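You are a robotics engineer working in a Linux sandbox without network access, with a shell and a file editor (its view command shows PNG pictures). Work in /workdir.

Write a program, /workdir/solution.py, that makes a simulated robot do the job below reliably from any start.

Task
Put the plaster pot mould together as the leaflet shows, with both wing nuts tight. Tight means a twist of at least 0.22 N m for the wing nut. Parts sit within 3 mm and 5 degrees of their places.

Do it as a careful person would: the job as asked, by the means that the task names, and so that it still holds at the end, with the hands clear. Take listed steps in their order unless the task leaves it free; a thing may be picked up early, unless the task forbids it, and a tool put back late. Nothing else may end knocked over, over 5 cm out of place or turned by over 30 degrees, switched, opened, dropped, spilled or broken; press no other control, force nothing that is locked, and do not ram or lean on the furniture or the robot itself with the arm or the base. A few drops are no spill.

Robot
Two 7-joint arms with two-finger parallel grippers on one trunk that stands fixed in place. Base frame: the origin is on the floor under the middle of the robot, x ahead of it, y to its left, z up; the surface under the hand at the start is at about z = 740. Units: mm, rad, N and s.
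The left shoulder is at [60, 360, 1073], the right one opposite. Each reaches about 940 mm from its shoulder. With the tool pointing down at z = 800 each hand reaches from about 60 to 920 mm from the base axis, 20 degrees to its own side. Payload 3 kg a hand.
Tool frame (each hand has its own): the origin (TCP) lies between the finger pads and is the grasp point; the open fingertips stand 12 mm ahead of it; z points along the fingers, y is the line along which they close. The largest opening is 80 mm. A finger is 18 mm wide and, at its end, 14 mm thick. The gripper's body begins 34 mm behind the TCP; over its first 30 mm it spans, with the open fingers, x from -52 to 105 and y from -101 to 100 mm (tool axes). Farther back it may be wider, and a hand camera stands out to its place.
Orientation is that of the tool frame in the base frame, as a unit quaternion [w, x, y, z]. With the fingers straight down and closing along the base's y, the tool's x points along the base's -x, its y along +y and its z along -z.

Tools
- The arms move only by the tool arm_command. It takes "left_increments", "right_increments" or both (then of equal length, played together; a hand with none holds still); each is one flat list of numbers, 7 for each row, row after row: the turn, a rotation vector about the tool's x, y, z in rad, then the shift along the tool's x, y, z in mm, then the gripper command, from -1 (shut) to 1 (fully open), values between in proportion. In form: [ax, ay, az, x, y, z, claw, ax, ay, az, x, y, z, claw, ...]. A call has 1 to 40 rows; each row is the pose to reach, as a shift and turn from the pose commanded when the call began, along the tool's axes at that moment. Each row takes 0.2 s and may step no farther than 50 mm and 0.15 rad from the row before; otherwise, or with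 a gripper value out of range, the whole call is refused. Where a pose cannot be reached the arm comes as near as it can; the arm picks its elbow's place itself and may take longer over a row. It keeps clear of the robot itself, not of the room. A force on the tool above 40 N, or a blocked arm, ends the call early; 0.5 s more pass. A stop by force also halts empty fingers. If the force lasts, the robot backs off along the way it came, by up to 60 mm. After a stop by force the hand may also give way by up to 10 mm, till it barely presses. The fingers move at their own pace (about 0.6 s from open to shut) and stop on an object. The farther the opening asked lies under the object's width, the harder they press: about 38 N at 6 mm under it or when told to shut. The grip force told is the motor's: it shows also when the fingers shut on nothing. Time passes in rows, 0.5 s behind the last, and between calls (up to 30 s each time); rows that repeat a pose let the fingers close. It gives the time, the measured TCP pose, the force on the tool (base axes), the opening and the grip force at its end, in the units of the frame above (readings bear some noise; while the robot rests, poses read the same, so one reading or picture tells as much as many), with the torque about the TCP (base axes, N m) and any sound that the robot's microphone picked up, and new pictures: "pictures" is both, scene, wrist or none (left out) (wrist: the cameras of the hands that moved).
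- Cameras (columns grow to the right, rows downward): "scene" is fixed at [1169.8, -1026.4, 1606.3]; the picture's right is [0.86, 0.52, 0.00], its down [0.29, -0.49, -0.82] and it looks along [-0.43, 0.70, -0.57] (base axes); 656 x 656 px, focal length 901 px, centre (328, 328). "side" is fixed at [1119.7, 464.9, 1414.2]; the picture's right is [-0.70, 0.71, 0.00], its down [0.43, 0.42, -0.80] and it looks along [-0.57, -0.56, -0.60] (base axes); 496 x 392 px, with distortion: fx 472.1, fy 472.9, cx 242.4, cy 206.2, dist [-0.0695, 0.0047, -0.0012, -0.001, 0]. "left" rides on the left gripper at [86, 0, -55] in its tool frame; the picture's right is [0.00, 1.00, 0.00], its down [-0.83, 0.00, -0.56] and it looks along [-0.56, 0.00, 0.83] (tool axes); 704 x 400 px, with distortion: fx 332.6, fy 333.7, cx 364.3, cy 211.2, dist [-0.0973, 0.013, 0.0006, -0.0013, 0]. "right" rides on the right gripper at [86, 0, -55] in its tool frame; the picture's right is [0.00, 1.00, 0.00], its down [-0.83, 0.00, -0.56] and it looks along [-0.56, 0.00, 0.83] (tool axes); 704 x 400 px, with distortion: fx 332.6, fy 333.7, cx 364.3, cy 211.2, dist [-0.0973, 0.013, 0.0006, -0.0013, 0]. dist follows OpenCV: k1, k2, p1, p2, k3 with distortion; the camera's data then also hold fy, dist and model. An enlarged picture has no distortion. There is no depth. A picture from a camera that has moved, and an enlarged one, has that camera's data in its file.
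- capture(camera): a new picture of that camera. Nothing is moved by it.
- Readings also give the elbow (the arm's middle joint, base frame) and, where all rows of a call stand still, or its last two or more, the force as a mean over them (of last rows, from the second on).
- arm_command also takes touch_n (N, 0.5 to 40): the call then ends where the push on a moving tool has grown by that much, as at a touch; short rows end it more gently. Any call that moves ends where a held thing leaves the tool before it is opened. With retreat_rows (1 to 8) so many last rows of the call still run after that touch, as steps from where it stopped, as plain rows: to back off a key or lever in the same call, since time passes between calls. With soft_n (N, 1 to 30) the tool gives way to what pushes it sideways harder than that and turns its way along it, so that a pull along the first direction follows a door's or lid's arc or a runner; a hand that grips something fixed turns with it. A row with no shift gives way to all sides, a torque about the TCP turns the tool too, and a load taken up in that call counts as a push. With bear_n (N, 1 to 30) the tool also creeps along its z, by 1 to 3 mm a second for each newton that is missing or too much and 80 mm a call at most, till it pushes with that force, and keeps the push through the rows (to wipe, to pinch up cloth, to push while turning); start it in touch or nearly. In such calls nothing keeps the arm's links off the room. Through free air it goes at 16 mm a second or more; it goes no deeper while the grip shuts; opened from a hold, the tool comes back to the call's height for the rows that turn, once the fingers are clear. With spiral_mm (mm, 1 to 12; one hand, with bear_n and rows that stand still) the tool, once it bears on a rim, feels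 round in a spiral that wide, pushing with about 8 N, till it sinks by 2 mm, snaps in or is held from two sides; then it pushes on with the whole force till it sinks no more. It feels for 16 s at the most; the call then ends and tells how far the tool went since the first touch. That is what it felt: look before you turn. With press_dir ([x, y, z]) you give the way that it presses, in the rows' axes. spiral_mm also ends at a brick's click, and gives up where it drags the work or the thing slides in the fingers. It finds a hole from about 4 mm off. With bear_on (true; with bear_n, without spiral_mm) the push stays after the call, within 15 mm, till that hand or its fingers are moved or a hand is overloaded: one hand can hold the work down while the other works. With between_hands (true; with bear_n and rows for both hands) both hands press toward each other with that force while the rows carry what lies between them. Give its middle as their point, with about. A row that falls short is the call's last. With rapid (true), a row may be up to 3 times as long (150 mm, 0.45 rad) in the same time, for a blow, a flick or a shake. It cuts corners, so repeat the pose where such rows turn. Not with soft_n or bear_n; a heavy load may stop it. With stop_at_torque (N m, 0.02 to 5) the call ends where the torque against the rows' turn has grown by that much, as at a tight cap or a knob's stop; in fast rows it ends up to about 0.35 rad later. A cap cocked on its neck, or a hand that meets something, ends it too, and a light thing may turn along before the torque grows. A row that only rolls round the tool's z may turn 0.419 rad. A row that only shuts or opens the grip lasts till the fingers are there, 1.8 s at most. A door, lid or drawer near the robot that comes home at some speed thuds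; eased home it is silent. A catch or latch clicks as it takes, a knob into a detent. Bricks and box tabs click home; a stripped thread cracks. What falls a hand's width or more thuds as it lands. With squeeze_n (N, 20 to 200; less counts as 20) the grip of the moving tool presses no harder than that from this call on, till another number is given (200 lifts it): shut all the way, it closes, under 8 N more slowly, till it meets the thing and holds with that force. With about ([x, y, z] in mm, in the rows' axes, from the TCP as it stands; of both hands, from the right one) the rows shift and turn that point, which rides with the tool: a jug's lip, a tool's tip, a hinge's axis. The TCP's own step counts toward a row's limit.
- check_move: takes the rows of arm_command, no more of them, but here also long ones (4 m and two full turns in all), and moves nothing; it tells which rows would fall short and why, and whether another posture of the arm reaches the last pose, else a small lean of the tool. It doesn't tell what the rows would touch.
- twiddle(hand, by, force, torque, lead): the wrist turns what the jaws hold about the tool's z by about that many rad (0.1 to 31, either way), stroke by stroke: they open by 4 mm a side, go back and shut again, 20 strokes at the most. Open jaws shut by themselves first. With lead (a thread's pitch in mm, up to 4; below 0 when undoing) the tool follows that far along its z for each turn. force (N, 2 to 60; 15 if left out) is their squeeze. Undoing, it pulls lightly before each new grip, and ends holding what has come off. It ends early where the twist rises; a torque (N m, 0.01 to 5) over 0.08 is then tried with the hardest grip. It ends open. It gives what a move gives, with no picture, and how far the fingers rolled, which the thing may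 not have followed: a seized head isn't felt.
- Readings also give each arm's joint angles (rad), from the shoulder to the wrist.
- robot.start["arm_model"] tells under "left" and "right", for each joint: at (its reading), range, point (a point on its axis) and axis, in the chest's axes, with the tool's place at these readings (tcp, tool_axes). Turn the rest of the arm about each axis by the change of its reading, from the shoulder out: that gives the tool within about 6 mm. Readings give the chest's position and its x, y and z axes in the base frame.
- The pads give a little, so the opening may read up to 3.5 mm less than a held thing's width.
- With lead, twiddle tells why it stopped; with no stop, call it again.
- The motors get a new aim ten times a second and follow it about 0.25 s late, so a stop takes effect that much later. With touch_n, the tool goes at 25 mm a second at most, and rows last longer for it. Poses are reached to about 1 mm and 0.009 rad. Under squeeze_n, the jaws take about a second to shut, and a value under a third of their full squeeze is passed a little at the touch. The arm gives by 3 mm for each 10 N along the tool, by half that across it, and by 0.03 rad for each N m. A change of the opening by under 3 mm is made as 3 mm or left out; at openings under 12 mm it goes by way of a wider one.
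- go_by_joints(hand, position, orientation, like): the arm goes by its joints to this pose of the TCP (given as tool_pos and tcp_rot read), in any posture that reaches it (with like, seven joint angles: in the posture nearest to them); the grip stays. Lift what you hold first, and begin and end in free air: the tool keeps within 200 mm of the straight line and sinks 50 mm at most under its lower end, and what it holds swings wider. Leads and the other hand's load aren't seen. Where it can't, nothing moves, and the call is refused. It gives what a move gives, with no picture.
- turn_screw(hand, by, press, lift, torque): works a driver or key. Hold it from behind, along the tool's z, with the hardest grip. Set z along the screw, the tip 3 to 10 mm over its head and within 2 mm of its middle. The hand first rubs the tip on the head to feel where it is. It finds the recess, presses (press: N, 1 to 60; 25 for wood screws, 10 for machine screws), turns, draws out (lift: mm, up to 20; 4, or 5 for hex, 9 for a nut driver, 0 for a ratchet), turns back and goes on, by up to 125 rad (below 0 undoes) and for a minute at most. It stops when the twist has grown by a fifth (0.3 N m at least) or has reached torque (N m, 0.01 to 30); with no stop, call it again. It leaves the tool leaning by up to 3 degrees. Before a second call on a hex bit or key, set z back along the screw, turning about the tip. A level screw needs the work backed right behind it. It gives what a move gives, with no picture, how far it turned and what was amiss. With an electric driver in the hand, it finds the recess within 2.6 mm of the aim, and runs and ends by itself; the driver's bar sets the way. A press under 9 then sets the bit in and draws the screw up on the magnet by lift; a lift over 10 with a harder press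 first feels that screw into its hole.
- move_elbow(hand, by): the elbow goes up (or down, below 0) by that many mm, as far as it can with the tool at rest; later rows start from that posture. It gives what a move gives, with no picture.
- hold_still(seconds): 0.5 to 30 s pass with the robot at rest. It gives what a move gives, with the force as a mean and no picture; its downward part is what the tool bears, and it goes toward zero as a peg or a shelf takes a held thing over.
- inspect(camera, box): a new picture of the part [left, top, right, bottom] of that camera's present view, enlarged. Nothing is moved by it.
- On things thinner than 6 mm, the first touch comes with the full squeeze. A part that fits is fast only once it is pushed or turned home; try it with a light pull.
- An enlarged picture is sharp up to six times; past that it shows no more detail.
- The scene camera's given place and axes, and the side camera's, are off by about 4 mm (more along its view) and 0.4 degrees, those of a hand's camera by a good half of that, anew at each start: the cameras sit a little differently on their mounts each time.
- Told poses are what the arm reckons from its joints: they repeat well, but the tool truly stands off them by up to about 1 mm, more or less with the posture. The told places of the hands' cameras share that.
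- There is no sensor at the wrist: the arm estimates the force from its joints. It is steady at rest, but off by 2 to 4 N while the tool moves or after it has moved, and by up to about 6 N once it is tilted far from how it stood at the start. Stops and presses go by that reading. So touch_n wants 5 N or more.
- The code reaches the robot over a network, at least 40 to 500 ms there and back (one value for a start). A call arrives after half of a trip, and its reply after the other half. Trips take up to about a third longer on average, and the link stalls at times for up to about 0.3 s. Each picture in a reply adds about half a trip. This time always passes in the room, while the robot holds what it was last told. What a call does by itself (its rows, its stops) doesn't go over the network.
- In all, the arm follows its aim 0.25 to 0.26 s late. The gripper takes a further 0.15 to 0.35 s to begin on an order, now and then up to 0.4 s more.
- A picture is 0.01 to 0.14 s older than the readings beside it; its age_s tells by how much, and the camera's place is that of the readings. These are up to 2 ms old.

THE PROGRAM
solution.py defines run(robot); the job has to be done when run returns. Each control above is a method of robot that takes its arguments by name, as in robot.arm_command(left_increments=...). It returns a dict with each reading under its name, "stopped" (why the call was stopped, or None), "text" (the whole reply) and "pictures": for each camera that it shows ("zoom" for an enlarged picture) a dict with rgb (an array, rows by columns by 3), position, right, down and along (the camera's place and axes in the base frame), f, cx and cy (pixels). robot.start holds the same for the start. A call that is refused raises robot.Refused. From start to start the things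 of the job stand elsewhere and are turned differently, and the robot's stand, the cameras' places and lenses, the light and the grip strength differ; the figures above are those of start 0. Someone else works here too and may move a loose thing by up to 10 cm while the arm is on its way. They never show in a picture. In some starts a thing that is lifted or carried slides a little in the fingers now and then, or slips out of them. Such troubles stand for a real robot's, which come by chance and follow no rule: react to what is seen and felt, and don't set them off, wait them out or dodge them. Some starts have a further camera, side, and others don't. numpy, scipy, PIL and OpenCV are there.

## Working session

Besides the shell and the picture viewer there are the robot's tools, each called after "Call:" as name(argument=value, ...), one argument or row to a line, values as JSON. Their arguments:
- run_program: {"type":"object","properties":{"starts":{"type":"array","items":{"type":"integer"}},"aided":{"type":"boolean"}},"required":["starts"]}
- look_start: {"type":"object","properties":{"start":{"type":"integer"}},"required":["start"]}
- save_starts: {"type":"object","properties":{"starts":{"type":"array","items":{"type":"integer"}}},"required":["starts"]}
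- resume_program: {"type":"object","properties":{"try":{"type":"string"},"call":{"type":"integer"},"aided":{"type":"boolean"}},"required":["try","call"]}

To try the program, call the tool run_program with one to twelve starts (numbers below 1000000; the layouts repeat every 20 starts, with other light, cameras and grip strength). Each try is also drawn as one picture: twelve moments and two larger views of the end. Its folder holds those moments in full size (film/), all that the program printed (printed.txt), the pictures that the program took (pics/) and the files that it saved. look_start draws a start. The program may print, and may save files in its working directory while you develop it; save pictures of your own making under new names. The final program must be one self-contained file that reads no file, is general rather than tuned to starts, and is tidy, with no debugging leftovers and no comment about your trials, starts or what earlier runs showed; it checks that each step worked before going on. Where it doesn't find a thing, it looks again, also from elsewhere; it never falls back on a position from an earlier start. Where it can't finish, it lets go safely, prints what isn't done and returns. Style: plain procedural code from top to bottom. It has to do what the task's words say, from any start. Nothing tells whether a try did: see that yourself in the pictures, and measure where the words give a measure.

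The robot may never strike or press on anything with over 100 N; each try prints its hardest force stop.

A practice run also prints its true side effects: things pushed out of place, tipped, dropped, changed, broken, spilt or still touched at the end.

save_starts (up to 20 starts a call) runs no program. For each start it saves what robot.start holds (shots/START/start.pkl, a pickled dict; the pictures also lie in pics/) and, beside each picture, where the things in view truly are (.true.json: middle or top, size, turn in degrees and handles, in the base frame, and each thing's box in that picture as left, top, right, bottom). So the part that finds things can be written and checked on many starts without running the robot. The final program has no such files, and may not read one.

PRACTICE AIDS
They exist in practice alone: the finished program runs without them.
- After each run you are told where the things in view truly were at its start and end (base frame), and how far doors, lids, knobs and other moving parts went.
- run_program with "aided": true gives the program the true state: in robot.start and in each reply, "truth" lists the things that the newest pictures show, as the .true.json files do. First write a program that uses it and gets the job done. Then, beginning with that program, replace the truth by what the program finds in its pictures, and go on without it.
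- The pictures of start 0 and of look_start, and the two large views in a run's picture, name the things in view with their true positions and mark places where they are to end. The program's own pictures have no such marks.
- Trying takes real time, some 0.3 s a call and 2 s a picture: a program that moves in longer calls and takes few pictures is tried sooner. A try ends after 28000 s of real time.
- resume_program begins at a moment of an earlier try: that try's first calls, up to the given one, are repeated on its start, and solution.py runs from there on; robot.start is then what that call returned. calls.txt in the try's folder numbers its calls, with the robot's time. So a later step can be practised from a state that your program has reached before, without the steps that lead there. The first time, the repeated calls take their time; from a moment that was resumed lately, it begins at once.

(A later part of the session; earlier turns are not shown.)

```bash
cd /workdir && wc -l src/*.py
```

```text
  210 src/10_geometry.py
   81 src/15_models.py
  128 src/20_vision.py
  163 src/30_robot.py
  182 src/35_map.py
  175 src/37_search.py
  151 src/40_plan.py
  126 src/50_moves.py
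  101 src/55_survey.py
  132 src/58_handling.py
  125 src/60_nuts.py
  157 src/90_main.py
 1731 total
```

```bash
cd /workdir && cat src/60_nuts.py src/90_main.py
```

```text
# ---------------------------------------------------------------- the wing nuts

PITCH, THREAD_START, NUT_GRIP, WINGS_FREE, TIGHT = 1.25, 7.5, 14.8, 56.0, 0.45


def height_of(nut):
    """How high a nut on its stud is above the plate."""
    return nut["place"][2, 3] - NUT_LEVEL


def note_on_stud(nut, pose):
    """Takes a nut's height and turn from a pose, and the rest from its stud."""
    seen = inverse(cell["base"]["pose"]) @ pose
    nut["place"] = shift([np.sign(seen[0, 3]) * STUD_X, 0, seen[2, 3]]) @ turn(Z * yaw_of(seen))
    nut["pose"] = cell["base"]["pose"] @ nut["place"]


def see_nut(hand, nut):
    """Measures the height and the turn of a nut on its stud, and where the mould now stands."""
    view = take_view(hand, carry(nut["pose"], box((-36, 36), (-36, 36), (-8, 22))))
    if not refit_mould([view]):
        raise Setback("the mould is no longer where it was")
    fits = [fit(MODELS["nut"], nut["pose"] @ turn(Z * lag), [view], 2.5, spread=(0.3, 0.3, 2, 0.01, 0.01, 0.15))
            for lag in (-0.25, 0, 0.25, 0.5, 0.75)]
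    pose, quality = max(fits, key=lambda result: result[1])
    note("nut", dict(nut, pose=pose), [view], q=quality, high=(inverse(cell["base"]["pose"]) @ pose)[2, 3] - NUT_LEVEL,
         off=pose[:2, 3] - nut["pose"][:2, 3], lag=wrapped(yaw_of(pose) - yaw_of(nut["pose"])))
    if quality < 0.4 or np.linalg.norm(pose[:2, 3] - nut["pose"][:2, 3]) > 2.5:
        raise Setback("a wing nut isn't to be seen on its stud")
    note_on_stud(nut, pose)


def room_to_turn(hand, tools):
    """About how far the wrist can turn a nut on from each of these tool poses."""
    return HANDED[hand] * rolls_for(hand, tools) + 2.5


def stroke_start(hand, nut):
    """The tool pose across the nut's boss from which the wrist has room for half a turn."""
    tools = [shift(nut["pose"][:3, 3] + Z * (NUT_GRIP - min(height_of(nut), 0))) @ turn(Z * yaw) @ DOWN
             for yaw in yaw_of(nut["pose"]) + np.array([0, np.pi])]
    return tools[np.abs(room_to_turn(hand, tools) - 3.6).argmin()]


def regrip(hand, nut):
    """Lets go of a nut, turns back round it and grips it for the next stroke."""
    here, start = tool_pose(hand), stroke_start(hand, nut)
    back = np.subtract(*room_to_turn(hand, [here, start]))
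    way = [here, *straight(here, start @ turn(-Z * back)), *rolled(start @ turn(-Z * back), back), start]
    if play(hand, way + [start] * 2, [WINGS_FREE] * len(way) + [0] * 2) or not 13.5 < opening_of(hand) < 21:
        note("regrip", hand=hand)
        raise Setback("the fingers missed the wing nut")


def stroke(hand, nut, most, step, **options):
    """Grips a nut anew and turns it on by so much at most. Gives how far the hand turned and why it stopped."""
    regrip(hand, nut)
    start = tool_pose(hand)
    angle = min(most, room_to_turn(hand, [start])[0])
    stopped = play(hand, rolled(start, angle, step), **options)
    turned = angle / 2 + wrapped(yaw_of(start @ DOWN) - yaw_of(tool_pose(hand) @ DOWN) - angle / 2)
    note_on_stud(nut, shift(-Z * PITCH * turned / (2 * np.pi)) @ nut["pose"] @ turn(-Z * turned))
    note("stroke", hand=hand, turned=turned, high=height_of(nut), s=stopped and stopped[-40:])
    return turned, stopped


def start_thread(hand, nut):
    """Gives the held nut, which touches the tip of its stud, its first turn under a light push."""
    here, top = tool_pose(hand), nut["pose"][2, 3]
    angle = min(room_to_turn(hand, [here])[0], 4.7)
    stopped = play(hand, rolled(here, angle, 0.2), bear_n=4)
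    note("thread", nut, hand=hand, sank=top - nut["pose"][2, 3], angle=angle, s=stopped)
    measure_load(hand)
    stud = cell["base"]["pose"] @ cell["move"]["place"]
    if stopped or np.linalg.norm(nut["pose"][:2, 3] - stud[:2, 3]) > 2.5 or nut["pose"][2, 3] > stud[2, 3] + 0.7:
        raise Setback("the thread didn't take")
    cell["load"] = None
    note_on_stud(nut, nut["pose"])
    nut["hand"] = hand


def run_down(nut, leave=0.5):
    """Turns a nut down its stud till it is so high above the plate, and sees that it follows."""
    hand, stalls = nut["hand"], 0
    while height_of(nut) > leave + 0.15:
        before = height_of(nut)
        for _ in range(1 if before > 6 else 3):
            left = (height_of(nut) - leave) / PITCH * 2 * np.pi
            if left > 0.5 and stroke(hand, nut, min(left, np.pi), 0.4, **({"bear_n": 4} if before > 6 or stalls else {}))[1]:
                raise Setback("a wing nut jams on its stud")
        expected = height_of(nut)
        see_nut(hand, nut)
        stalls = stalls + 1 if height_of(nut) - expected > max(0.45, 0.6 * (before - expected)) else 0
        if stalls > 2:
            raise Setback("a wing nut doesn't run down its stud")


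def reach_nut(nut):
    """Brings the open fingers down round a nut on its stud."""
    hand = nut["hand"]
    travel(hand, shift(Z * 28) @ stroke_start(hand, nut), WINGS_FREE)
    see_nut(hand, nut)
    settle_at(hand, shift(Z * 22) @ stroke_start(hand, nut))
    if press_to(hand, stroke_start(hand, nut), step=5) > 2.5:
        raise Setback("the fingers don't get round the wing nut")


def tighten(nut):
    """Turns a nut on till its wings bear on the fingers and resist firmly. Gives how far it turned."""
    hand, total = nut["hand"], 0.0
    reach_nut(nut)
    for _ in range(12):
        turned, stopped = stroke(hand, nut, 1.55, 0.04, stop_at_torque=TIGHT)
        expected = yaw_of(nut["pose"])
        see_nut(hand, nut)
        lag = wrapped(yaw_of(nut["pose"]) - expected, np.pi)
        total += turned - lag
        note("tighten", hand=hand, total=total, lag=lag)
        if stopped and lag > 0.25:
            probe(hand)
            draw_off(hand, WINGS_FREE)
            return total
    raise Setback("a wing nut turns without getting tight")


# ---------------------------------------------------------------- the job

NUT_REACH = 775.0


def draw_base_near():
    """Slides the base along its length by its near stud, if the far one is at the end of both arms' reach."""
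    base = cell["base"]
    studs = sorted((carry(base["pose"], [k * STUD_X, 0, STUD_TOP - 14]) for k in BOTH), key=lambda stud: stud[0])
    maps, way = height_maps(without=base), unit(studs[0] - studs[1])
    rim = carry(base["pose"], MODELS["base"]["skin"])
    pulls = [pull for pull in range(0, 43, 3) if not pull or gaps_under(rim + pull * way, maps, (7,))[0] > -1]
    pull = min(pulls, key=lambda pull: max(NUT_REACH, min(np.linalg.norm((studs[1] + pull * way - shoulder)[:2])
                                                          for shoulder in SHOULDERS.values())))
    if pull < 9:
        return
    tools = np.array([shift(studs[0]) @ turn(Z * (yaw_of(base["pose"]) + k * QUARTER)) @ DOWN for k in range(4)])
    costs = np.array([effort_of(hand, tools) + crowding_of(hand, tools, np.full(4, 8), maps, 12)
                      + crowding_of(hand, shift(pull * way) @ tools, np.full(4, 8), maps, 12) for hand in HANDS])
    side, best = np.unravel_index(costs.argmin(), costs.shape)
    hand, tool = HANDS[side], tools[best]
    travel(hand, shift(Z * 45) @ tool, 32)
    if press_to(hand, tool, step=5) < 2.5:
        set_opening(hand, 0)
        note("stud", hand=hand, pull=pull)
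        if opening_of(hand) > 4:
            start = tool_pose(hand)
            glide(hand, shift(pull * way) @ start, step=4, touch_n=25)
            put_at(base, tool_pose(hand) @ inverse(start) @ base["pose"])
    draw_off(hand, 32)
    locate(base)


def free_goals(kind):
    """The places on the base that still lack a part of this kind, in each turn in which it may sit there."""
    taken = [carry(part["place"], MODELS[kind]["centre"])[:2] for part in things_of(kind) if "place" in part]
    free = [place for place in PLACES[kind]
            if all(np.linalg.norm(carry(place, MODELS[kind]["centre"])[:2] - spot) > 10 for spot in taken)]
    if kind == "nut":
        return [like for place in free for like in spins_of(shift(Z * THREAD_START) @ place, 24)]
    return [like for place in free for like in likenesses(kind, place)]


def recover():
    """After a setback: puts a part that is still held back where it came from, and measures the mould anew."""
    hand = cell["busy"]
    if cell["load"]:
        glide(hand, shift(Z * 15) @ tool_pose(hand), step=3, touch_n=15)
        set_down(hand, cell["move"]["start"])
    locate(cell["base"])


def persist(step, *arguments):
    """Does a step, again and again with a recovery after each setback, till it tells that it is done."""
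    troubled = False
    for _ in range(10):
        try:
            checkpoint(step, arguments)
            if troubled:
                recover()
                troubled = False
            if step(*arguments):
                return
        except (Setback, cell["robot"].Refused) as setback:
            print(f"Trying again: {setback}.")
            troubled = True
    raise Unfinished("it went wrong too often")


def advance(part):
    """Moves a part once, to its place or on toward it. Tells whether it now is in its place."""
    locate(part)
    places = free_goals(part["kind"])
    there = min(places, key=lambda place: misplacement(part, place))
    if part["kind"] != "nut" and misplacement(part, there) < 1.5 and sits_right(part, there):
        return True
    move = plan_move(part, [cell["base"]["pose"] @ place for place in places])
    if not move:
        raise Setback(f"there is no way to grip the {part['kind']}")
    note("plan " + xdesc(move))
    hand, move["place"] = move["hand"], inverse(cell["base"]["pose"]) @ move["end"]
    take(part, move)
    if not move["final"]:
        set_down(hand, move["end"])
        return False
    if part["kind"] == "nut":
        spins = spins_of(move["place"], 24)
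        tools = [tool_for(cell["base"]["pose"] @ place) for place in spins]
        move["place"] = spins[np.abs(room_to_turn(hand, tools) - 4.7).argmin()]
    seat(hand, move["place"])
    if part["kind"] == "nut":
        start_thread(hand, part)
        return True
    let_go(hand)
    return sits_right(part, move["place"])


def screw_on(nut):
    """Puts a nut on a stud and runs it down to just above the plate. Tells whether it is there."""
    if "place" in nut:
        try:
            reach_nut(nut)
        except Setback:
            del nut["place"]
            raise
    elif not advance(nut):
        return False
    try:
        run_down(nut)
    finally:
        draw_off(nut["hand"], WINGS_FREE)
    return True


def tighten_both():
    """Tightens the nuts in turn till the one that was tightened before the other turns no further."""
    nuts = things_of("nut")[::-1]
    for turn_number in range(8):
        turned = tighten(nuts[turn_number % 2])
        if turn_number > 1 and turned < 0.2:
            return True
    return False


def retire():
    """Lets go of whatever is held where it can't fall, and takes the hand away."""
    hand = cell["busy"]
    for step in (lambda: cell["load"] and set_down(hand, cell["move"]["start"]),
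                 lambda: cell["load"] and let_go(hand),
                 lambda: hand and travel(hand, PARKED[hand], 80)):
        try:
            step()
        except (Setback, cell["robot"].Refused) as setback:
            print(f"While clearing the hands: {setback}.")


def run(robot):
    cell.update(robot=robot, readings=dict(robot.start), opening={hand: 80 for hand in HANDS}, busy="right", load=None,
                things=[], grips={}, moulds={}, tint={}, clutter=np.full(MAP_SIZE, 1015, np.float32))
    cell["mount"] = {hand: told_mount(hand) for hand in HANDS}
    left = ["base", *(kind for kind in PLACES for _ in PLACES[kind]), "tightening"]
    try:
        survey()
        locate(cell["base"])
        draw_base_near()
        left.remove("base")
        for kind in PLACES:
            for part in things_of(kind):
                persist(screw_on if kind == "nut" else advance, part)
                left.remove(kind)
        persist(tighten_both)
        print("The mould is put together and both wing nuts are tight.")
    except (Unfinished, Setback, robot.Refused) as trouble:
        print(f"Stopped, because {trouble}. Not done: {', '.join(left)}.")
    retire()
```

```bash
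cd /workdir && cat src/58_handling.py
```

```text
# ---------------------------------------------------------------- taking and placing

# How each kind comes to its place: two offsets from it at which the hand looks, and one from which it feels its way.
APPROACHES = {"foot": [(0, 0, 100), (0, 0, 14), (0, 0, 10)], "pin": [(0, 0, 85), (0, 0, 18), (0, 0, 14)],
              "side": [(0, 4, 75), (0, 4, 14), (0, 0.7, 7)], "plate": [(0, 60, 45), (0, 0, 30), (0, 0, 23)],
              "nut": [(0, 0, 35), (0, 0, 8), (0, 0, 3)]}


def way_out(tool):
    """The direction nearest to straight up in which the fingers slide off what is between them."""
    return unit(Z - tool[:3, 1] * tool[2, 1])


def widest_opening(hand, tool, width, thing):
    """The opening, as generous as the things around allow, with which to come down on a part."""
    maps = height_maps(without=thing)
    slacks = [slack for slack in (10, 7, 4.5) if width + 2 * slack <= 80]
    crowding = [crowding_of(hand, tool[None], np.array([width]), maps, slack)[0] for slack in slacks]
    return width + 2 * slacks[int(np.argmin(crowding)) if np.isfinite(crowding[-1]) else -1]


def draw_off(hand, opening):
    """Opens the fingers so far and draws them off what they held."""
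    cell["load"], tool = None, tool_pose(hand)
    set_opening(hand, opening)
    glide(hand, shift(way_out(tool) * 30) @ tool, step=8, rest=0)


def let_go(hand):
    draw_off(hand, widest_opening(hand, tool_pose(hand), cell["move"]["width"], cell["load"]))


def take(part, move):
    """Grips a part as the move says and lifts it."""
    hand, width = move["hand"], move["width"]
    part["pose"] = min(likenesses(part["kind"], part["pose"]), key=lambda pose: angle_between(pose, move["start"]))
    tool = move["start"] @ move["grip"]
    grip, opening = inverse(part["pose"]) @ tool, widest_opening(hand, tool, width, part)
    travel(hand, shift(way_out(tool) * 45) @ tool, opening)
    view = take_view(hand, outline_of(part), margin=8)
    height = part["pose"][2, 3]
    if view and not refit(part, [view], 3, (1, 1, 0.3, 0.005, 0.005, 0.02)):
        raise Setback(f"the {part['kind']} is no longer where it was")
    tool = shift(Z * (height - part["pose"][2, 3])) @ part["pose"] @ grip
    settle_at(hand, shift(way_out(tool) * 30) @ tool)
    short = press_to(hand, tool, step=4)
    if short < 2.5:
        set_opening(hand, 0)
    note("gripped", hand=hand, short=short, width=width)
    if short >= 2.5 or abs(opening_of(hand) - width + 1.5) > 3.5:
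        draw_off(hand, opening)
        raise Setback(f"the fingers missed the {part['kind']}")
    cell.update(load=part, move=move, grasp=inverse(tool_pose(hand)) @ part["pose"])
    glide(hand, shift(Z * 20) @ tool_pose(hand), step=7, rest=0)


def tool_for(pose):
    """Where the tool must be for the held part to have this pose."""
    return pose @ inverse(cell["grasp"])


def measure_load(hand, also=()):
    """Sees how the part lies in the hand. Gives the view, which also shows these points."""
    part, tool = cell["load"], tool_pose(hand)
    view = take_view(hand, np.vstack([outline_of(part), *also]), margin=8)
    guesses = [tool @ turn(Y * pivot) @ inverse(cell["move"]["grip"]) for pivot in (-0.25, 0, 0.25)]
    if not refit(part, [view], 4, (2, 2, 2, 0.05, 0.05, 0.05), guesses):
        raise Setback(f"the {part['kind']} isn't to be seen in the fingers")
    cell["grasp"] = inverse(tool) @ part["pose"]
    return view


def set_down(hand, pose):
    """Stands the held part on the table in this pose."""
    travel(hand, tool_for(shift(Z * 25) @ pose))
    try:
        measure_load(hand)
    except Setback as setback:
        print(f"Setting down by touch: {setback}.")
    settle_at(hand, tool_for(shift(Z * 8) @ pose))
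    short = press_to(hand, tool_for(shift(-Z * 3) @ pose), force=6, step=2)
    note("down", cell["load"], hand=hand, short=short)
    let_go(hand)


def bring_over(hand, place, offset, first=False):
    """Brings the held part to an offset from its place, and sees part and mould in one picture."""
    (travel if first else settle_at)(hand, tool_for(cell["base"]["pose"] @ place @ shift(offset)))
    view = measure_load(hand, [carry(cell["base"]["pose"] @ place, box((-25, 25), (-25, 25), (-8, 0)))])
    if not refit_mould([view], 4 if first else 2) and first:
        raise Setback("the mould is no longer where it was")


def seat(hand, place):
    """Lowers the held part into its place on the base, feeling for the way in if it catches."""
    part = cell["load"]
    far, near, last = APPROACHES[part["kind"]]
    bring_over(hand, place, far, first=True)
    for attempt in range(3):
        bring_over(hand, place, near)
        pose = cell["base"]["pose"] @ place
        settle_at(hand, tool_for(pose @ shift(last)))
        press_to(hand, tool_for(shift(-Z * 2.5) @ pose), step=2.5)
        note("touch", hand=hand, off=part["pose"][:3, 3] - pose[:3, 3])
        if attempt and part["pose"][2, 3] - pose[2, 3] > 1.7 and part["kind"] != "nut":
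            play(hand, [tool_pose(hand)] * 2, bear_n=8, spiral_mm=3, press_dir=[float(n) for n in -tool_pose(hand)[2, :3]])
            note("spiral", hand=hand, off=part["pose"][:3, 3] - pose[:3, 3])
        if part["pose"][2, 3] - pose[2, 3] < 1.7:
            return
        glide(hand, shift(Z * (near[2] + pose[2, 3] - part["pose"][2, 3])) @ tool_pose(hand), step=5)
    raise Setback(f"the {part['kind']} doesn't go into its place")


def misplacement(part, place):
    """How far a part is from a place on the base, as a share of what is still right."""
    there = cell["base"]["pose"] @ place
    apart = np.linalg.norm(middle_of(part) - carry(there, MODELS[part["kind"]]["centre"]))
    turned = lean_of(part["pose"]) if part["kind"] == "pin" else angle_between(part["pose"], there)
    return max(apart / 2.2, turned / 0.07)


def sits_right(part, place):
    """Looks whether a part that was let go sits in its place; if so, it belongs to the mould from now on."""
    views = views_of(part)
    shown = refit(part, views, 3, (2, 2, 2, 0.03, 0.03, 0.03))
    refit_mould(views)
    note("sits", part, off=(inverse(cell["base"]["pose"] @ place) @ part["pose"])[:3, 3], share=misplacement(part, place))
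    if shown and misplacement(part, place) < 1:
        part.update(place=place, pose=cell["base"]["pose"] @ place)
    return "place" in part
```

```bash
cd /workdir && cat src/10_geometry.py src/15_models.py src/20_vision.py
```

```text
"""Puts the plaster pot mould together: foot piece, drain pins, side pieces, pouring plate, wing nuts.

Every thing is a model made of convex solids. The hand cameras find its pose by fitting the
model's edges to the pictures; the same models serve to plan grips and paths that touch nothing.
Lengths are in mm, angles in rad, and a pose is a 4 x 4 matrix.
"""
import cv2
import numpy as np
from scipy import ndimage
from scipy.spatial import ConvexHull
from scipy.spatial.transform import Rotation

# ---------------------------------------------------------------- poses

X, Y, Z = np.eye(3)


def turn(vector):
    """The pose that turns about a rotation vector."""
    pose = np.eye(4)
    pose[:3, :3] = cv2.Rodrigues(np.asarray(vector, float))[0]
    return pose


def shift(vector):
    """The pose that shifts by a vector."""
    pose = np.eye(4)
    pose[:3, 3] = vector
    return pose


def inverse(pose):
    back = np.eye(4)
    back[:3, :3] = pose[:3, :3].T
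    back[:3, 3] = -pose[:3, 3] @ pose[:3, :3]
    return back


def carry(pose, points):
    return np.asarray(points, float) @ pose[:3, :3].T + pose[:3, 3]


def rotation_of(pose):
    return Rotation.from_matrix(pose[:3, :3]).as_rotvec()


def angle_between(pose, other):
    return float(np.linalg.norm(rotation_of(inverse(pose) @ other)))


def turn_about(point, vector):
    return shift(point) @ turn(vector) @ shift(-np.asarray(point, float))


def unit(vectors):
    vectors = np.asarray(vectors, float)
    return vectors / (np.linalg.norm(vectors, axis=-1, keepdims=True) + 1e-12)


def turn_onto(start, goal):
    """The rotation vector of the least turn that takes one direction onto another."""
    axis = np.cross(unit(start), unit(goal))
    angle = np.arctan2(np.linalg.norm(axis), unit(start) @ unit(goal))
    if np.linalg.norm(axis) < 1e-9:
        axis = np.cross(start, X if abs(unit(start)[0]) < 0.9 else Y)
    return unit(axis) * angle


def lean_of(pose):
    """The angle between a pose's z axis and the vertical."""
    return float(np.arccos(np.clip(pose[2, 2], -1, 1)))


def yaw_of(poses):
    """How far poses are turned about the vertical, apart from their lean."""
    return np.arctan2(poses[..., 1, 0] - poses[..., 0, 1], poses[..., 0, 0] + poses[..., 1, 1])


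def wrapped(angle, period=2 * np.pi):
    return (angle + period / 2) % period - period / 2


def between(start, goal, share):
    step = inverse(start) @ goal
    return start @ shift(step[:3, 3] * share) @ turn(rotation_of(step) * share)


# ---------------------------------------------------------------- models


def box(xs, ys, zs):
    return np.array([(x, y, z) for x in xs for y in ys for z in zs], float)


def lathe(profile, x=0.0, y=0.0, sides=24):
    """The corners of a round solid about a vertical axis, from (radius, height) pairs."""
    angles = np.arange(sides) * 2 * np.pi / sides
    return np.array([(x + r * np.cos(a), y + r * np.sin(a), z) for r, z in profile for a in angles])


def slab(outline, half_thickness):
    """The corners of an (x, z) outline that is thickened along y."""
    return np.array([(x, y, z) for x, z in outline for y in (-half_thickness, half_thickness)], float)


def hull_edges(corners, spacing):
    """A convex solid's planes, and points on its edges with direction, length and both face normals."""
    hull = ConvexHull(corners)
    planes = np.unique(hull.equations.round(5) + 0.0, axis=0)
    rows = []
    for face, others in enumerate(hull.neighbors):
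        for other in others[others > face]:
            normals = hull.equations[[face, other], :3]
            if normals[0] @ normals[1] < 0.9999:
                a, b = corners[np.intersect1d(hull.simplices[face], hull.simplices[other])]
                length = np.linalg.norm(b - a)
                count = int(np.ceil(length / spacing))
                rows += [[*(a + (b - a) * (i + 0.5) / count), *unit(b - a), length / count, *normals.ravel()]
                         for i in range(count)]
    return planes, np.array(rows)


def face_points(corners, spacing):
    """Points all over the faces of a convex solid."""
    points = []
    for triangle in corners[ConvexHull(corners).simplices]:
        count = int(np.ptp(triangle, axis=0).max() / spacing) + 2
        u, v = np.triu_indices(count + 1)
        points.append(np.column_stack([u, v - u, count - v]) @ triangle / count)
    return np.vstack(points)


def make_model(solids, cuts=(), spacing=3.0):
    """The union of convex solids, less convex cuts, with sample points on its edges and its faces."""
    pieces = [hull_edges(corners, spacing) for corners in [*solids, *cuts]]
    model = {"planes": np.vstack([planes for planes, _ in pieces]), "solids": len(solids),
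             "first": np.cumsum([0] + [len(planes) for planes, _ in pieces[:-1]])}
    kept = []
    for index, (_, rows) in enumerate(pieces):
        crease = (rows[:, 7:10] * rows[:, 10:13]).sum(1) < 0.9
        sideways = np.cross(rows[:, 3:6], rows[:, 7:10])
        around = [distance_to(model, rows[:, :3] + 0.1 * (np.cos(a) * rows[:, 7:10] + np.sin(a) * sideways)) < 0
                  for a in np.arange(0.2, 6.3, np.pi / 4)]
        keep = np.any(around, 0) & ~np.all(around, 0) & (crease | (index < len(solids)))
        kept.append(np.column_stack([rows, crease, np.full(len(rows), index >= len(solids))])[keep])
    rows = np.vstack(kept)
    corners = np.vstack(solids)
    centre = (corners.min(0) + corners.max(0)) / 2
    skin = np.vstack([face_points(solid, spacing) for solid in solids])
    skin = skin[np.unique(np.floor(skin / max(spacing, 2.5)), axis=0, return_index=True)[1]]
    skin = np.vstack([corners, skin[distance_to(model, skin) > -0.5]]).astype(np.float32)
    model.update(points=rows[:, :3], tangents=rows[:, 3:6], lengths=rows[:, 6],
                 normals=rows[:, 7:13].reshape(-1, 2, 3), crease=rows[:, 13] > 0, cut=rows[:, 14] > 0,
                 corners=corners[ConvexHull(corners).vertices], centre=centre, skin=skin,
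                 low=corners.min(0), high=corners.max(0), pieces=solids, cuts=cuts,
                 radius=np.linalg.norm(corners - centre, axis=1).max())
    return model


def piece_distances(model, points):
    heights = points @ model["planes"][:, :3].T + model["planes"][:, 3]
    return np.maximum.reduceat(heights, model["first"], axis=1)


def distance_to(model, points):
    """How far at least each point lies outside the model; negative inside."""
    distance = piece_distances(model, points)
    outside = distance[:, :model["solids"]].min(1)
    if distance.shape[1] > model["solids"]:
        outside = np.maximum(outside, -distance[:, model["solids"]:].min(1))
    return outside


def spans_of(model, points, rays):
    """How far from their points rays enter and leave each piece of the model; all in the model's frame."""
    planes = model["planes"].astype(np.float32)
    speed = np.atleast_2d(rays).astype(np.float32) @ planes[:, :3].T
    speed[np.abs(speed) < 1e-6] = 1e-6
    meet = -(points.astype(np.float32) @ planes[:, :3].T + planes[:, 3]) / speed
    return (np.maximum.reduceat(np.where(speed < 0, meet, 0), model["first"], axis=1).clip(0),
            np.minimum.reduceat(np.where(speed > 0, meet, 1e4), model["first"], axis=1))


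def hidden_by(model, points, eye):
    """Which points the model hides from the eye; all in the model's frame."""
    enter, leave = spans_of(model, points, unit(eye - points))
    leave = np.minimum(leave, np.linalg.norm(eye - points, axis=1)[:, None])
    count = model["solids"]
    depth = (leave[:, :count] - enter[:, :count]).clip(0)
    hollow = (np.minimum(leave[:, :count, None], leave[:, None, count:])
              - np.maximum(enter[:, :count, None], enter[:, None, count:])).clip(0).sum(2)
    return (depth - hollow).max(1) > 0.3


def joined(parts):
    """One model of several that are fixed to one another, each given with its pose."""
    return make_model(*([carry(pose, corners) for model, pose in parts for corners in model[key]] for key in ("pieces", "cuts")))


def make_wire(lines):
    """A model that consists of straight edges alone, all of them taken as visible."""
    model = make_model([box((0, 1), (0, 1), (900, 901))])
    lines = np.array(lines, float)
    spans = np.repeat(lines[:, 1] - lines[:, 0], 12, axis=0)
    shares = np.tile((np.arange(12) + 0.5) / 12, len(lines))[:, None]
    every = np.ones(len(spans), bool)
    model.update(points=np.repeat(lines[:, 0], 12, axis=0) + spans * shares, tangents=unit(spans),
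                 lengths=np.linalg.norm(spans, axis=1) / 12, normals=np.zeros((len(spans), 2, 3)),
                 crease=every, cut=every, centre=np.zeros(3))
    return model


# ---------------------------------------------------------------- the things of the job

BOTH = (-1, 1)
BASE_TOP, FOOT_HEIGHT, SIDE_HEIGHT, PLATE_HEIGHT, BOARD_TOP = 20.0, 22.0, 46.0, 12.0, 9.0
STUD_X, STUD_TOP, CAVITY_X, PIN_NECK = 80.0, 108.0, 24.0, 11.7


def natch(x, y, z):
    return lathe([(5.65, z), (3.8, z + 5.5)], x, y, 16)


def half_cone(x):
    corners = lathe([(13.5, 0), (19, SIDE_HEIGHT)], x)
    return corners[corners[:, 1] > -1e-6]


WING = [(4.3, 1), (13.1, 5.6), (21.3, 14), (21, 19.8), (18.4, 22), (12, 20.8), (7.5, 12)]

# Each model stands upright on its origin, with its length along x. A side piece has its cavities toward -y.
MODELS = {
    "base": make_model(
        [box((-109.5, 109.5), (-69.7, 69.7), (2.5, BASE_TOP - 1))]
        + [lathe(profile, k * STUD_X, 0, sides) for k in BOTH for profile, sides in (
            ([(8, 18), (8, 25)], 6), ([(3.9, 18), (3.9, STUD_TOP - 2.5)], 16), ([(2.9, 100), (2.9, STUD_TOP)], 16))]
        + [lathe([(4.1, 18), (4.1, 26), (3.4, 27)], k * 46, 0, 16) for k in BOTH]),
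    "foot": make_model(
        [box((-58, 58), (-29, 29), (0, FOOT_HEIGHT))] + [natch(i * 49, k * 15.5, FOOT_HEIGHT) for i in BOTH for k in BOTH],
        [lathe(profile, k * CAVITY_X) for k in BOTH for profile in ([(4.3, 8), (4.3, 20.7)], [(4.3, 20.7), (5.5, 22)])]),
    "pin": make_model([lathe([(3.2, 0), (4, 1), (4, PIN_NECK)]), lathe([(6, PIN_NECK), (6, 29), (4.8, 30)])], spacing=1.0),
    "side": make_model([box((-58, 58), (0, 29), (0, SIDE_HEIGHT))] + [natch(k * 49, 15.5, SIDE_HEIGHT) for k in BOTH],
                       [half_cone(k * CAVITY_X) for k in BOTH]),
    "plate": make_model(
        [box((-96, 96), (-29, 29), (0, PLATE_HEIGHT))],
        [lathe([(16.5, 0), (16.5, 12)], k * CAVITY_X) for k in BOTH]
        + [lathe([(6, 0), (6, 12)], i * 49, k * 15.5, 16) for i in BOTH for k in BOTH]
        + [lathe(profile, k * STUD_X, 0, 16) for k in BOTH
           for profile in ([(4.75, 0), (4.75, 10.5)], [(4.75, 10.5), (6.25, 12)])]),
    "nut": make_model([lathe([(9.5, 0), (8, 12)])] + [slab([(k * x, z) for x, z in WING], 1.8) for k in BOTH],
                      [lathe([(4.35, 0), (4.35, 12)])], spacing=1.0),
    "block board": make_model([box((-100, 100), (-120, 120), (0, BOARD_TOP)), box((-47, 47), (-87, -65), (8, 23))],
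                              spacing=5.0),
    "rail board": make_model([box((-110, 110), (-120, 120), (0, BOARD_TOP))]
                             + [box((k * 55 - 6, k * 55 + 6), (40, 110), (8, 21)) for k in BOTH], spacing=5.0),
    "leaflet": make_model([np.array([(x, y, z) for x in (-210, 210) for y, z in ((-96.5, 0), (66, 265), (96.5, 0))])],
                          spacing=10.0),
}

# How many times in a full turn about its own z a thing looks the same.
SPINS = {"base": 2, "foot": 2, "pin": 24, "side": 1, "plate": 2, "nut": 2, "block board": 1, "rail board": 1, "leaflet": 1}

# The hand in its tool frame, and the finger on the +y side when the jaws are shut.
HAND = make_model([
    box((-20, 20), (-103, 101), (-112, -34)), box((-52, -30), (-15, 15), (-82, -46)),
    slab([(75, -65), (96, -50), (110, -72), (89, -85)], 15), slab([(28, -90), (31, -100), (84, -79), (78, -69)], 6),
    lathe([(46, -112), (46, -295)], sides=12), box((-30, 30), (-103, 90), (-153, -112))], spacing=7.0)
FINGER = make_model([
    slab([(k * x, z) for k in BOTH for x, z in ((8.8, -5), (8.8, 10), (6.8, 12.3))], 7.25) + [0, 7.25, 0],
    np.vstack([box((-9, 9), (8, 15), (-5,)), box((-10.5, 10.5), (17, 26), (-23,))]),
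    box((-10.5, 10.5), (12, 26), (-34, -23))], spacing=2.5)

# The edges of that finger that show clearly in its own hand's camera.
FINGER_EDGES = [((8, 1.5, 11.15), (8, 9, 11.35)), ((8, 10, 11.3), (8, 13.5, 11.3)), ((-8.7, 1, -4.45), (-8.7, 7, -4.65)),
                ((8.7, 9.45, -4), (8.7, 9.45, 9)), ((8.7, 14.3, -4), (8.7, 14.3, 8)), ((8, 8, -5), (-7, 8, -5)),
                ((8.7, 8.7, -4.75), (8.7, 15, -4.75))]


def fingers_at(tool, opening):
    return [(FINGER, tool @ side @ shift(Y * opening / 2)) for side in (np.eye(4), np.diag([-1.0, -1, 1, 1]))]


# The steps of the leaflet, each with its part's place on the base.
SIDE_LEVEL = BASE_TOP + FOOT_HEIGHT
PLATE_LEVEL = SIDE_LEVEL + SIDE_HEIGHT
NUT_LEVEL = PLATE_LEVEL + PLATE_HEIGHT
PLACES = {"foot": [shift(Z * BASE_TOP)],
          "pin": [shift([k * CAVITY_X, 0, SIDE_LEVEL - PIN_NECK]) for k in BOTH],
          "side": [shift(Z * SIDE_LEVEL) @ turn(Z * yaw) for yaw in (0, np.pi)],
          "plate": [shift(Z * PLATE_LEVEL)],
          "nut": [shift([k * STUD_X, 0, NUT_LEVEL]) for k in BOTH]}


# ---------------------------------------------------------------- fitting models to pictures


def make_view(picture, camera):
    """A picture without distortion, made ready for fitting; camera is its pose."""
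    smooth = cv2.GaussianBlur(picture["rgb"].astype(np.float32), (0, 0), 0.9)
    red, green, blue = cv2.split(np.log(smooth + 8))
    return {"rgb": picture["rgb"], "smooth": smooth, "tint": np.dstack([red - green, blue - green, green]),
            "camera": camera, "f": picture["f"], "middle": np.array([picture["cx"], picture["cy"]]) - 0.5,
            "size": np.array(smooth.shape[1::-1]), "blinds": []}


def pixels_of(view, points):
    local = carry(inverse(view["camera"]), points)
    return view["middle"] + view["f"] * local[..., :2] / np.maximum(local[..., 2:], 1.0)


def inside(view, pixels, margin=3):
    return ((pixels > margin) & (pixels < view["size"] - 1 - margin)).all(-1)


def point_under(view, pixels, height):
    """Where the rays through pixels meet a level plane."""
    flat = (np.asarray(pixels, float) - view["middle"]) / view["f"]
    rays = np.concatenate([flat, np.ones(flat.shape[:-1] + (1,))], -1) @ view["camera"][:3, :3].T
    eye = view["camera"][:3, 3]
    return eye + rays * (height - eye[2]) / np.minimum(rays[..., 2:], -1e-3)


def edges_in_view(model, pose, view, others=(), most=500):
    """The model's edge points that the view shows: points, pixels, normals in the picture, lengths in pixels."""
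    eye = view["camera"][:3, 3]
    local_eye = carry(inverse(pose), eye)
    facing = np.einsum("nij,nj->ni", model["normals"], local_eye - model["points"]) > 0
    chosen = np.flatnonzero(np.where(model["crease"], facing.any(1) | model["cut"], facing[:, 0] != facing[:, 1]))
    chosen = chosen[inside(view, pixels_of(view, carry(pose, model["points"][chosen])))]
    stride = max(1, len(chosen) // most)
    chosen = chosen[::stride]
    chosen = chosen[~hidden_by(model, model["points"][chosen], local_eye)]
    for other, other_pose in [*others, *view["blinds"]]:
        back = inverse(other_pose)
        chosen = chosen[~hidden_by(other, carry(back @ pose, model["points"][chosen]), carry(back, eye))]
    points = carry(pose, model["points"][chosen])
    pixels = pixels_of(view, points)
    along = (pixels_of(view, points + 0.1 * model["tangents"][chosen] @ pose[:3, :3].T) - pixels) * 10
    lengths = np.linalg.norm(along, axis=1) * model["lengths"][chosen] * stride
    return points, pixels, unit(along[:, ::-1] * [1, -1]), lengths


def edge_profiles(view, pixels, normals, reach):
    """The strength of edges that run along the model's, at whole pixels from -reach to reach across them."""
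    across = np.arange(-reach - 1, reach + 2)[None, :, None] * normals[:, None]
    along = normals[:, None, ::-1] * [1, -1]
    strips = []
    for step in (-2, 0, 2):
        grid = (pixels[:, None] + across + step * along).astype(np.float32)
        strips.append(cv2.remap(view["smooth"], grid, None, cv2.INTER_LINEAR, borderMode=cv2.BORDER_REPLICATE))
    mean = sum(strips) / 3
    rise = np.linalg.norm(mean[:, 2:] - mean[:, :-2], axis=2) / 2
    drift = np.linalg.norm(strips[2] - strips[0], axis=2)[:, 1:-1] / 4
    return rise, drift


def edge_peaks(view, pixels, normals, reach):
    """For each edge point the offsets of the picture's edges near it, and how credible each one is."""
    rise, drift = edge_profiles(view, pixels, normals, reach + 1)
    before, here, after = rise[:, :-2], rise[:, 1:-1], rise[:, 2:]
    peak = (here >= before) & (here > after)
    offsets = np.arange(-reach, reach + 1) + np.where(peak, (after - before) / (4 * here - 2 * before - 2 * after + 1e-6), 0)
    aligned = here ** 2 / (here ** 2 + 4 * drift[:, 1:-1] ** 2 + 1e-6)
    return offsets, peak * aligned * here ** 2 / (here ** 2 + 3.0 ** 2)


def fit(model, pose, views, reach, others=(), spread=(20, 20, 20, 0.5, 0.5, 0.5), prior=None):
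    """Moves a model till its edges lie on those of the views.

    reach is how many mm off the pose may be. spread tells how far the result may plausibly lie from
    the prior (the given pose if none), along and about the base axes. Gives the pose and its support.
    """
    prior = pose if prior is None else prior
    stiffness = np.diag(1 / np.square(spread))
    while True:
        centre = carry(pose, model["centre"])
        terms, widest = [], 0
        for view in views:
            points, pixels, normals, lengths = edges_in_view(model, pose, view, others)
            if len(points) < 4:
                continue
            local = carry(inverse(view["camera"]), points)
            scale = view["f"] / local[:, 2:]
            pull = np.column_stack([normals, -(normals * local[:, :2] / local[:, 2:]).sum(1)]) * scale
            pull = pull @ view["camera"][:3, :3].T
            width = float(np.clip(reach * np.median(scale), 3, 60))
            widest = max(widest, width)
            terms.append((np.hstack([pull, np.cross(points - centre, pull)]), np.minimum(lengths, 25) / 25, width,
                          *edge_peaks(view, pixels, normals, int(np.ceil(width)))))
        if not terms:
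            return pose, 0.0
        off = np.concatenate([centre - carry(prior, model["centre"]), rotation_of(pose @ inverse(prior))])
        step = np.zeros(6)
        for narrowing in (0.7, 0.6, 0.5, 0.4, 0.33):
            normal_matrix, right_side = stiffness.copy(), -stiffness @ off
            for jacobian, weights, width, offsets, credit in terms:
                sigma = width * narrowing
                likely = credit * np.exp(-0.5 * ((offsets - (jacobian @ step)[:, None]) / sigma) ** 2)
                best = np.arange(len(likely)), likely.argmax(1)
                weighted = jacobian.T * (weights * likely[best] / sigma ** 2)
                normal_matrix += weighted @ jacobian
                right_side += weighted @ offsets[best]
            step = np.linalg.solve(normal_matrix, right_side)
        pose = shift(step[:3]) @ turn_about(centre, step[3:]) @ pose
        if widest <= 3:
            return pose, support(model, pose, views, others)
        reach *= 0.55


def support(model, pose, views, others=()):
    """The share of the model's visible edges, 0 to 1, on which the views show an edge."""
    found = total = 0.0
    for view in views:
        _, pixels, normals, lengths = edges_in_view(model, pose, view, others)
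        if len(pixels):
            offsets, credit = edge_peaks(view, pixels, normals, 3)
            found += lengths @ (credit * np.exp(-0.5 * (offsets / 1.3) ** 2)).max(1)
            total += lengths.sum()
    return found / (total + 20)
```

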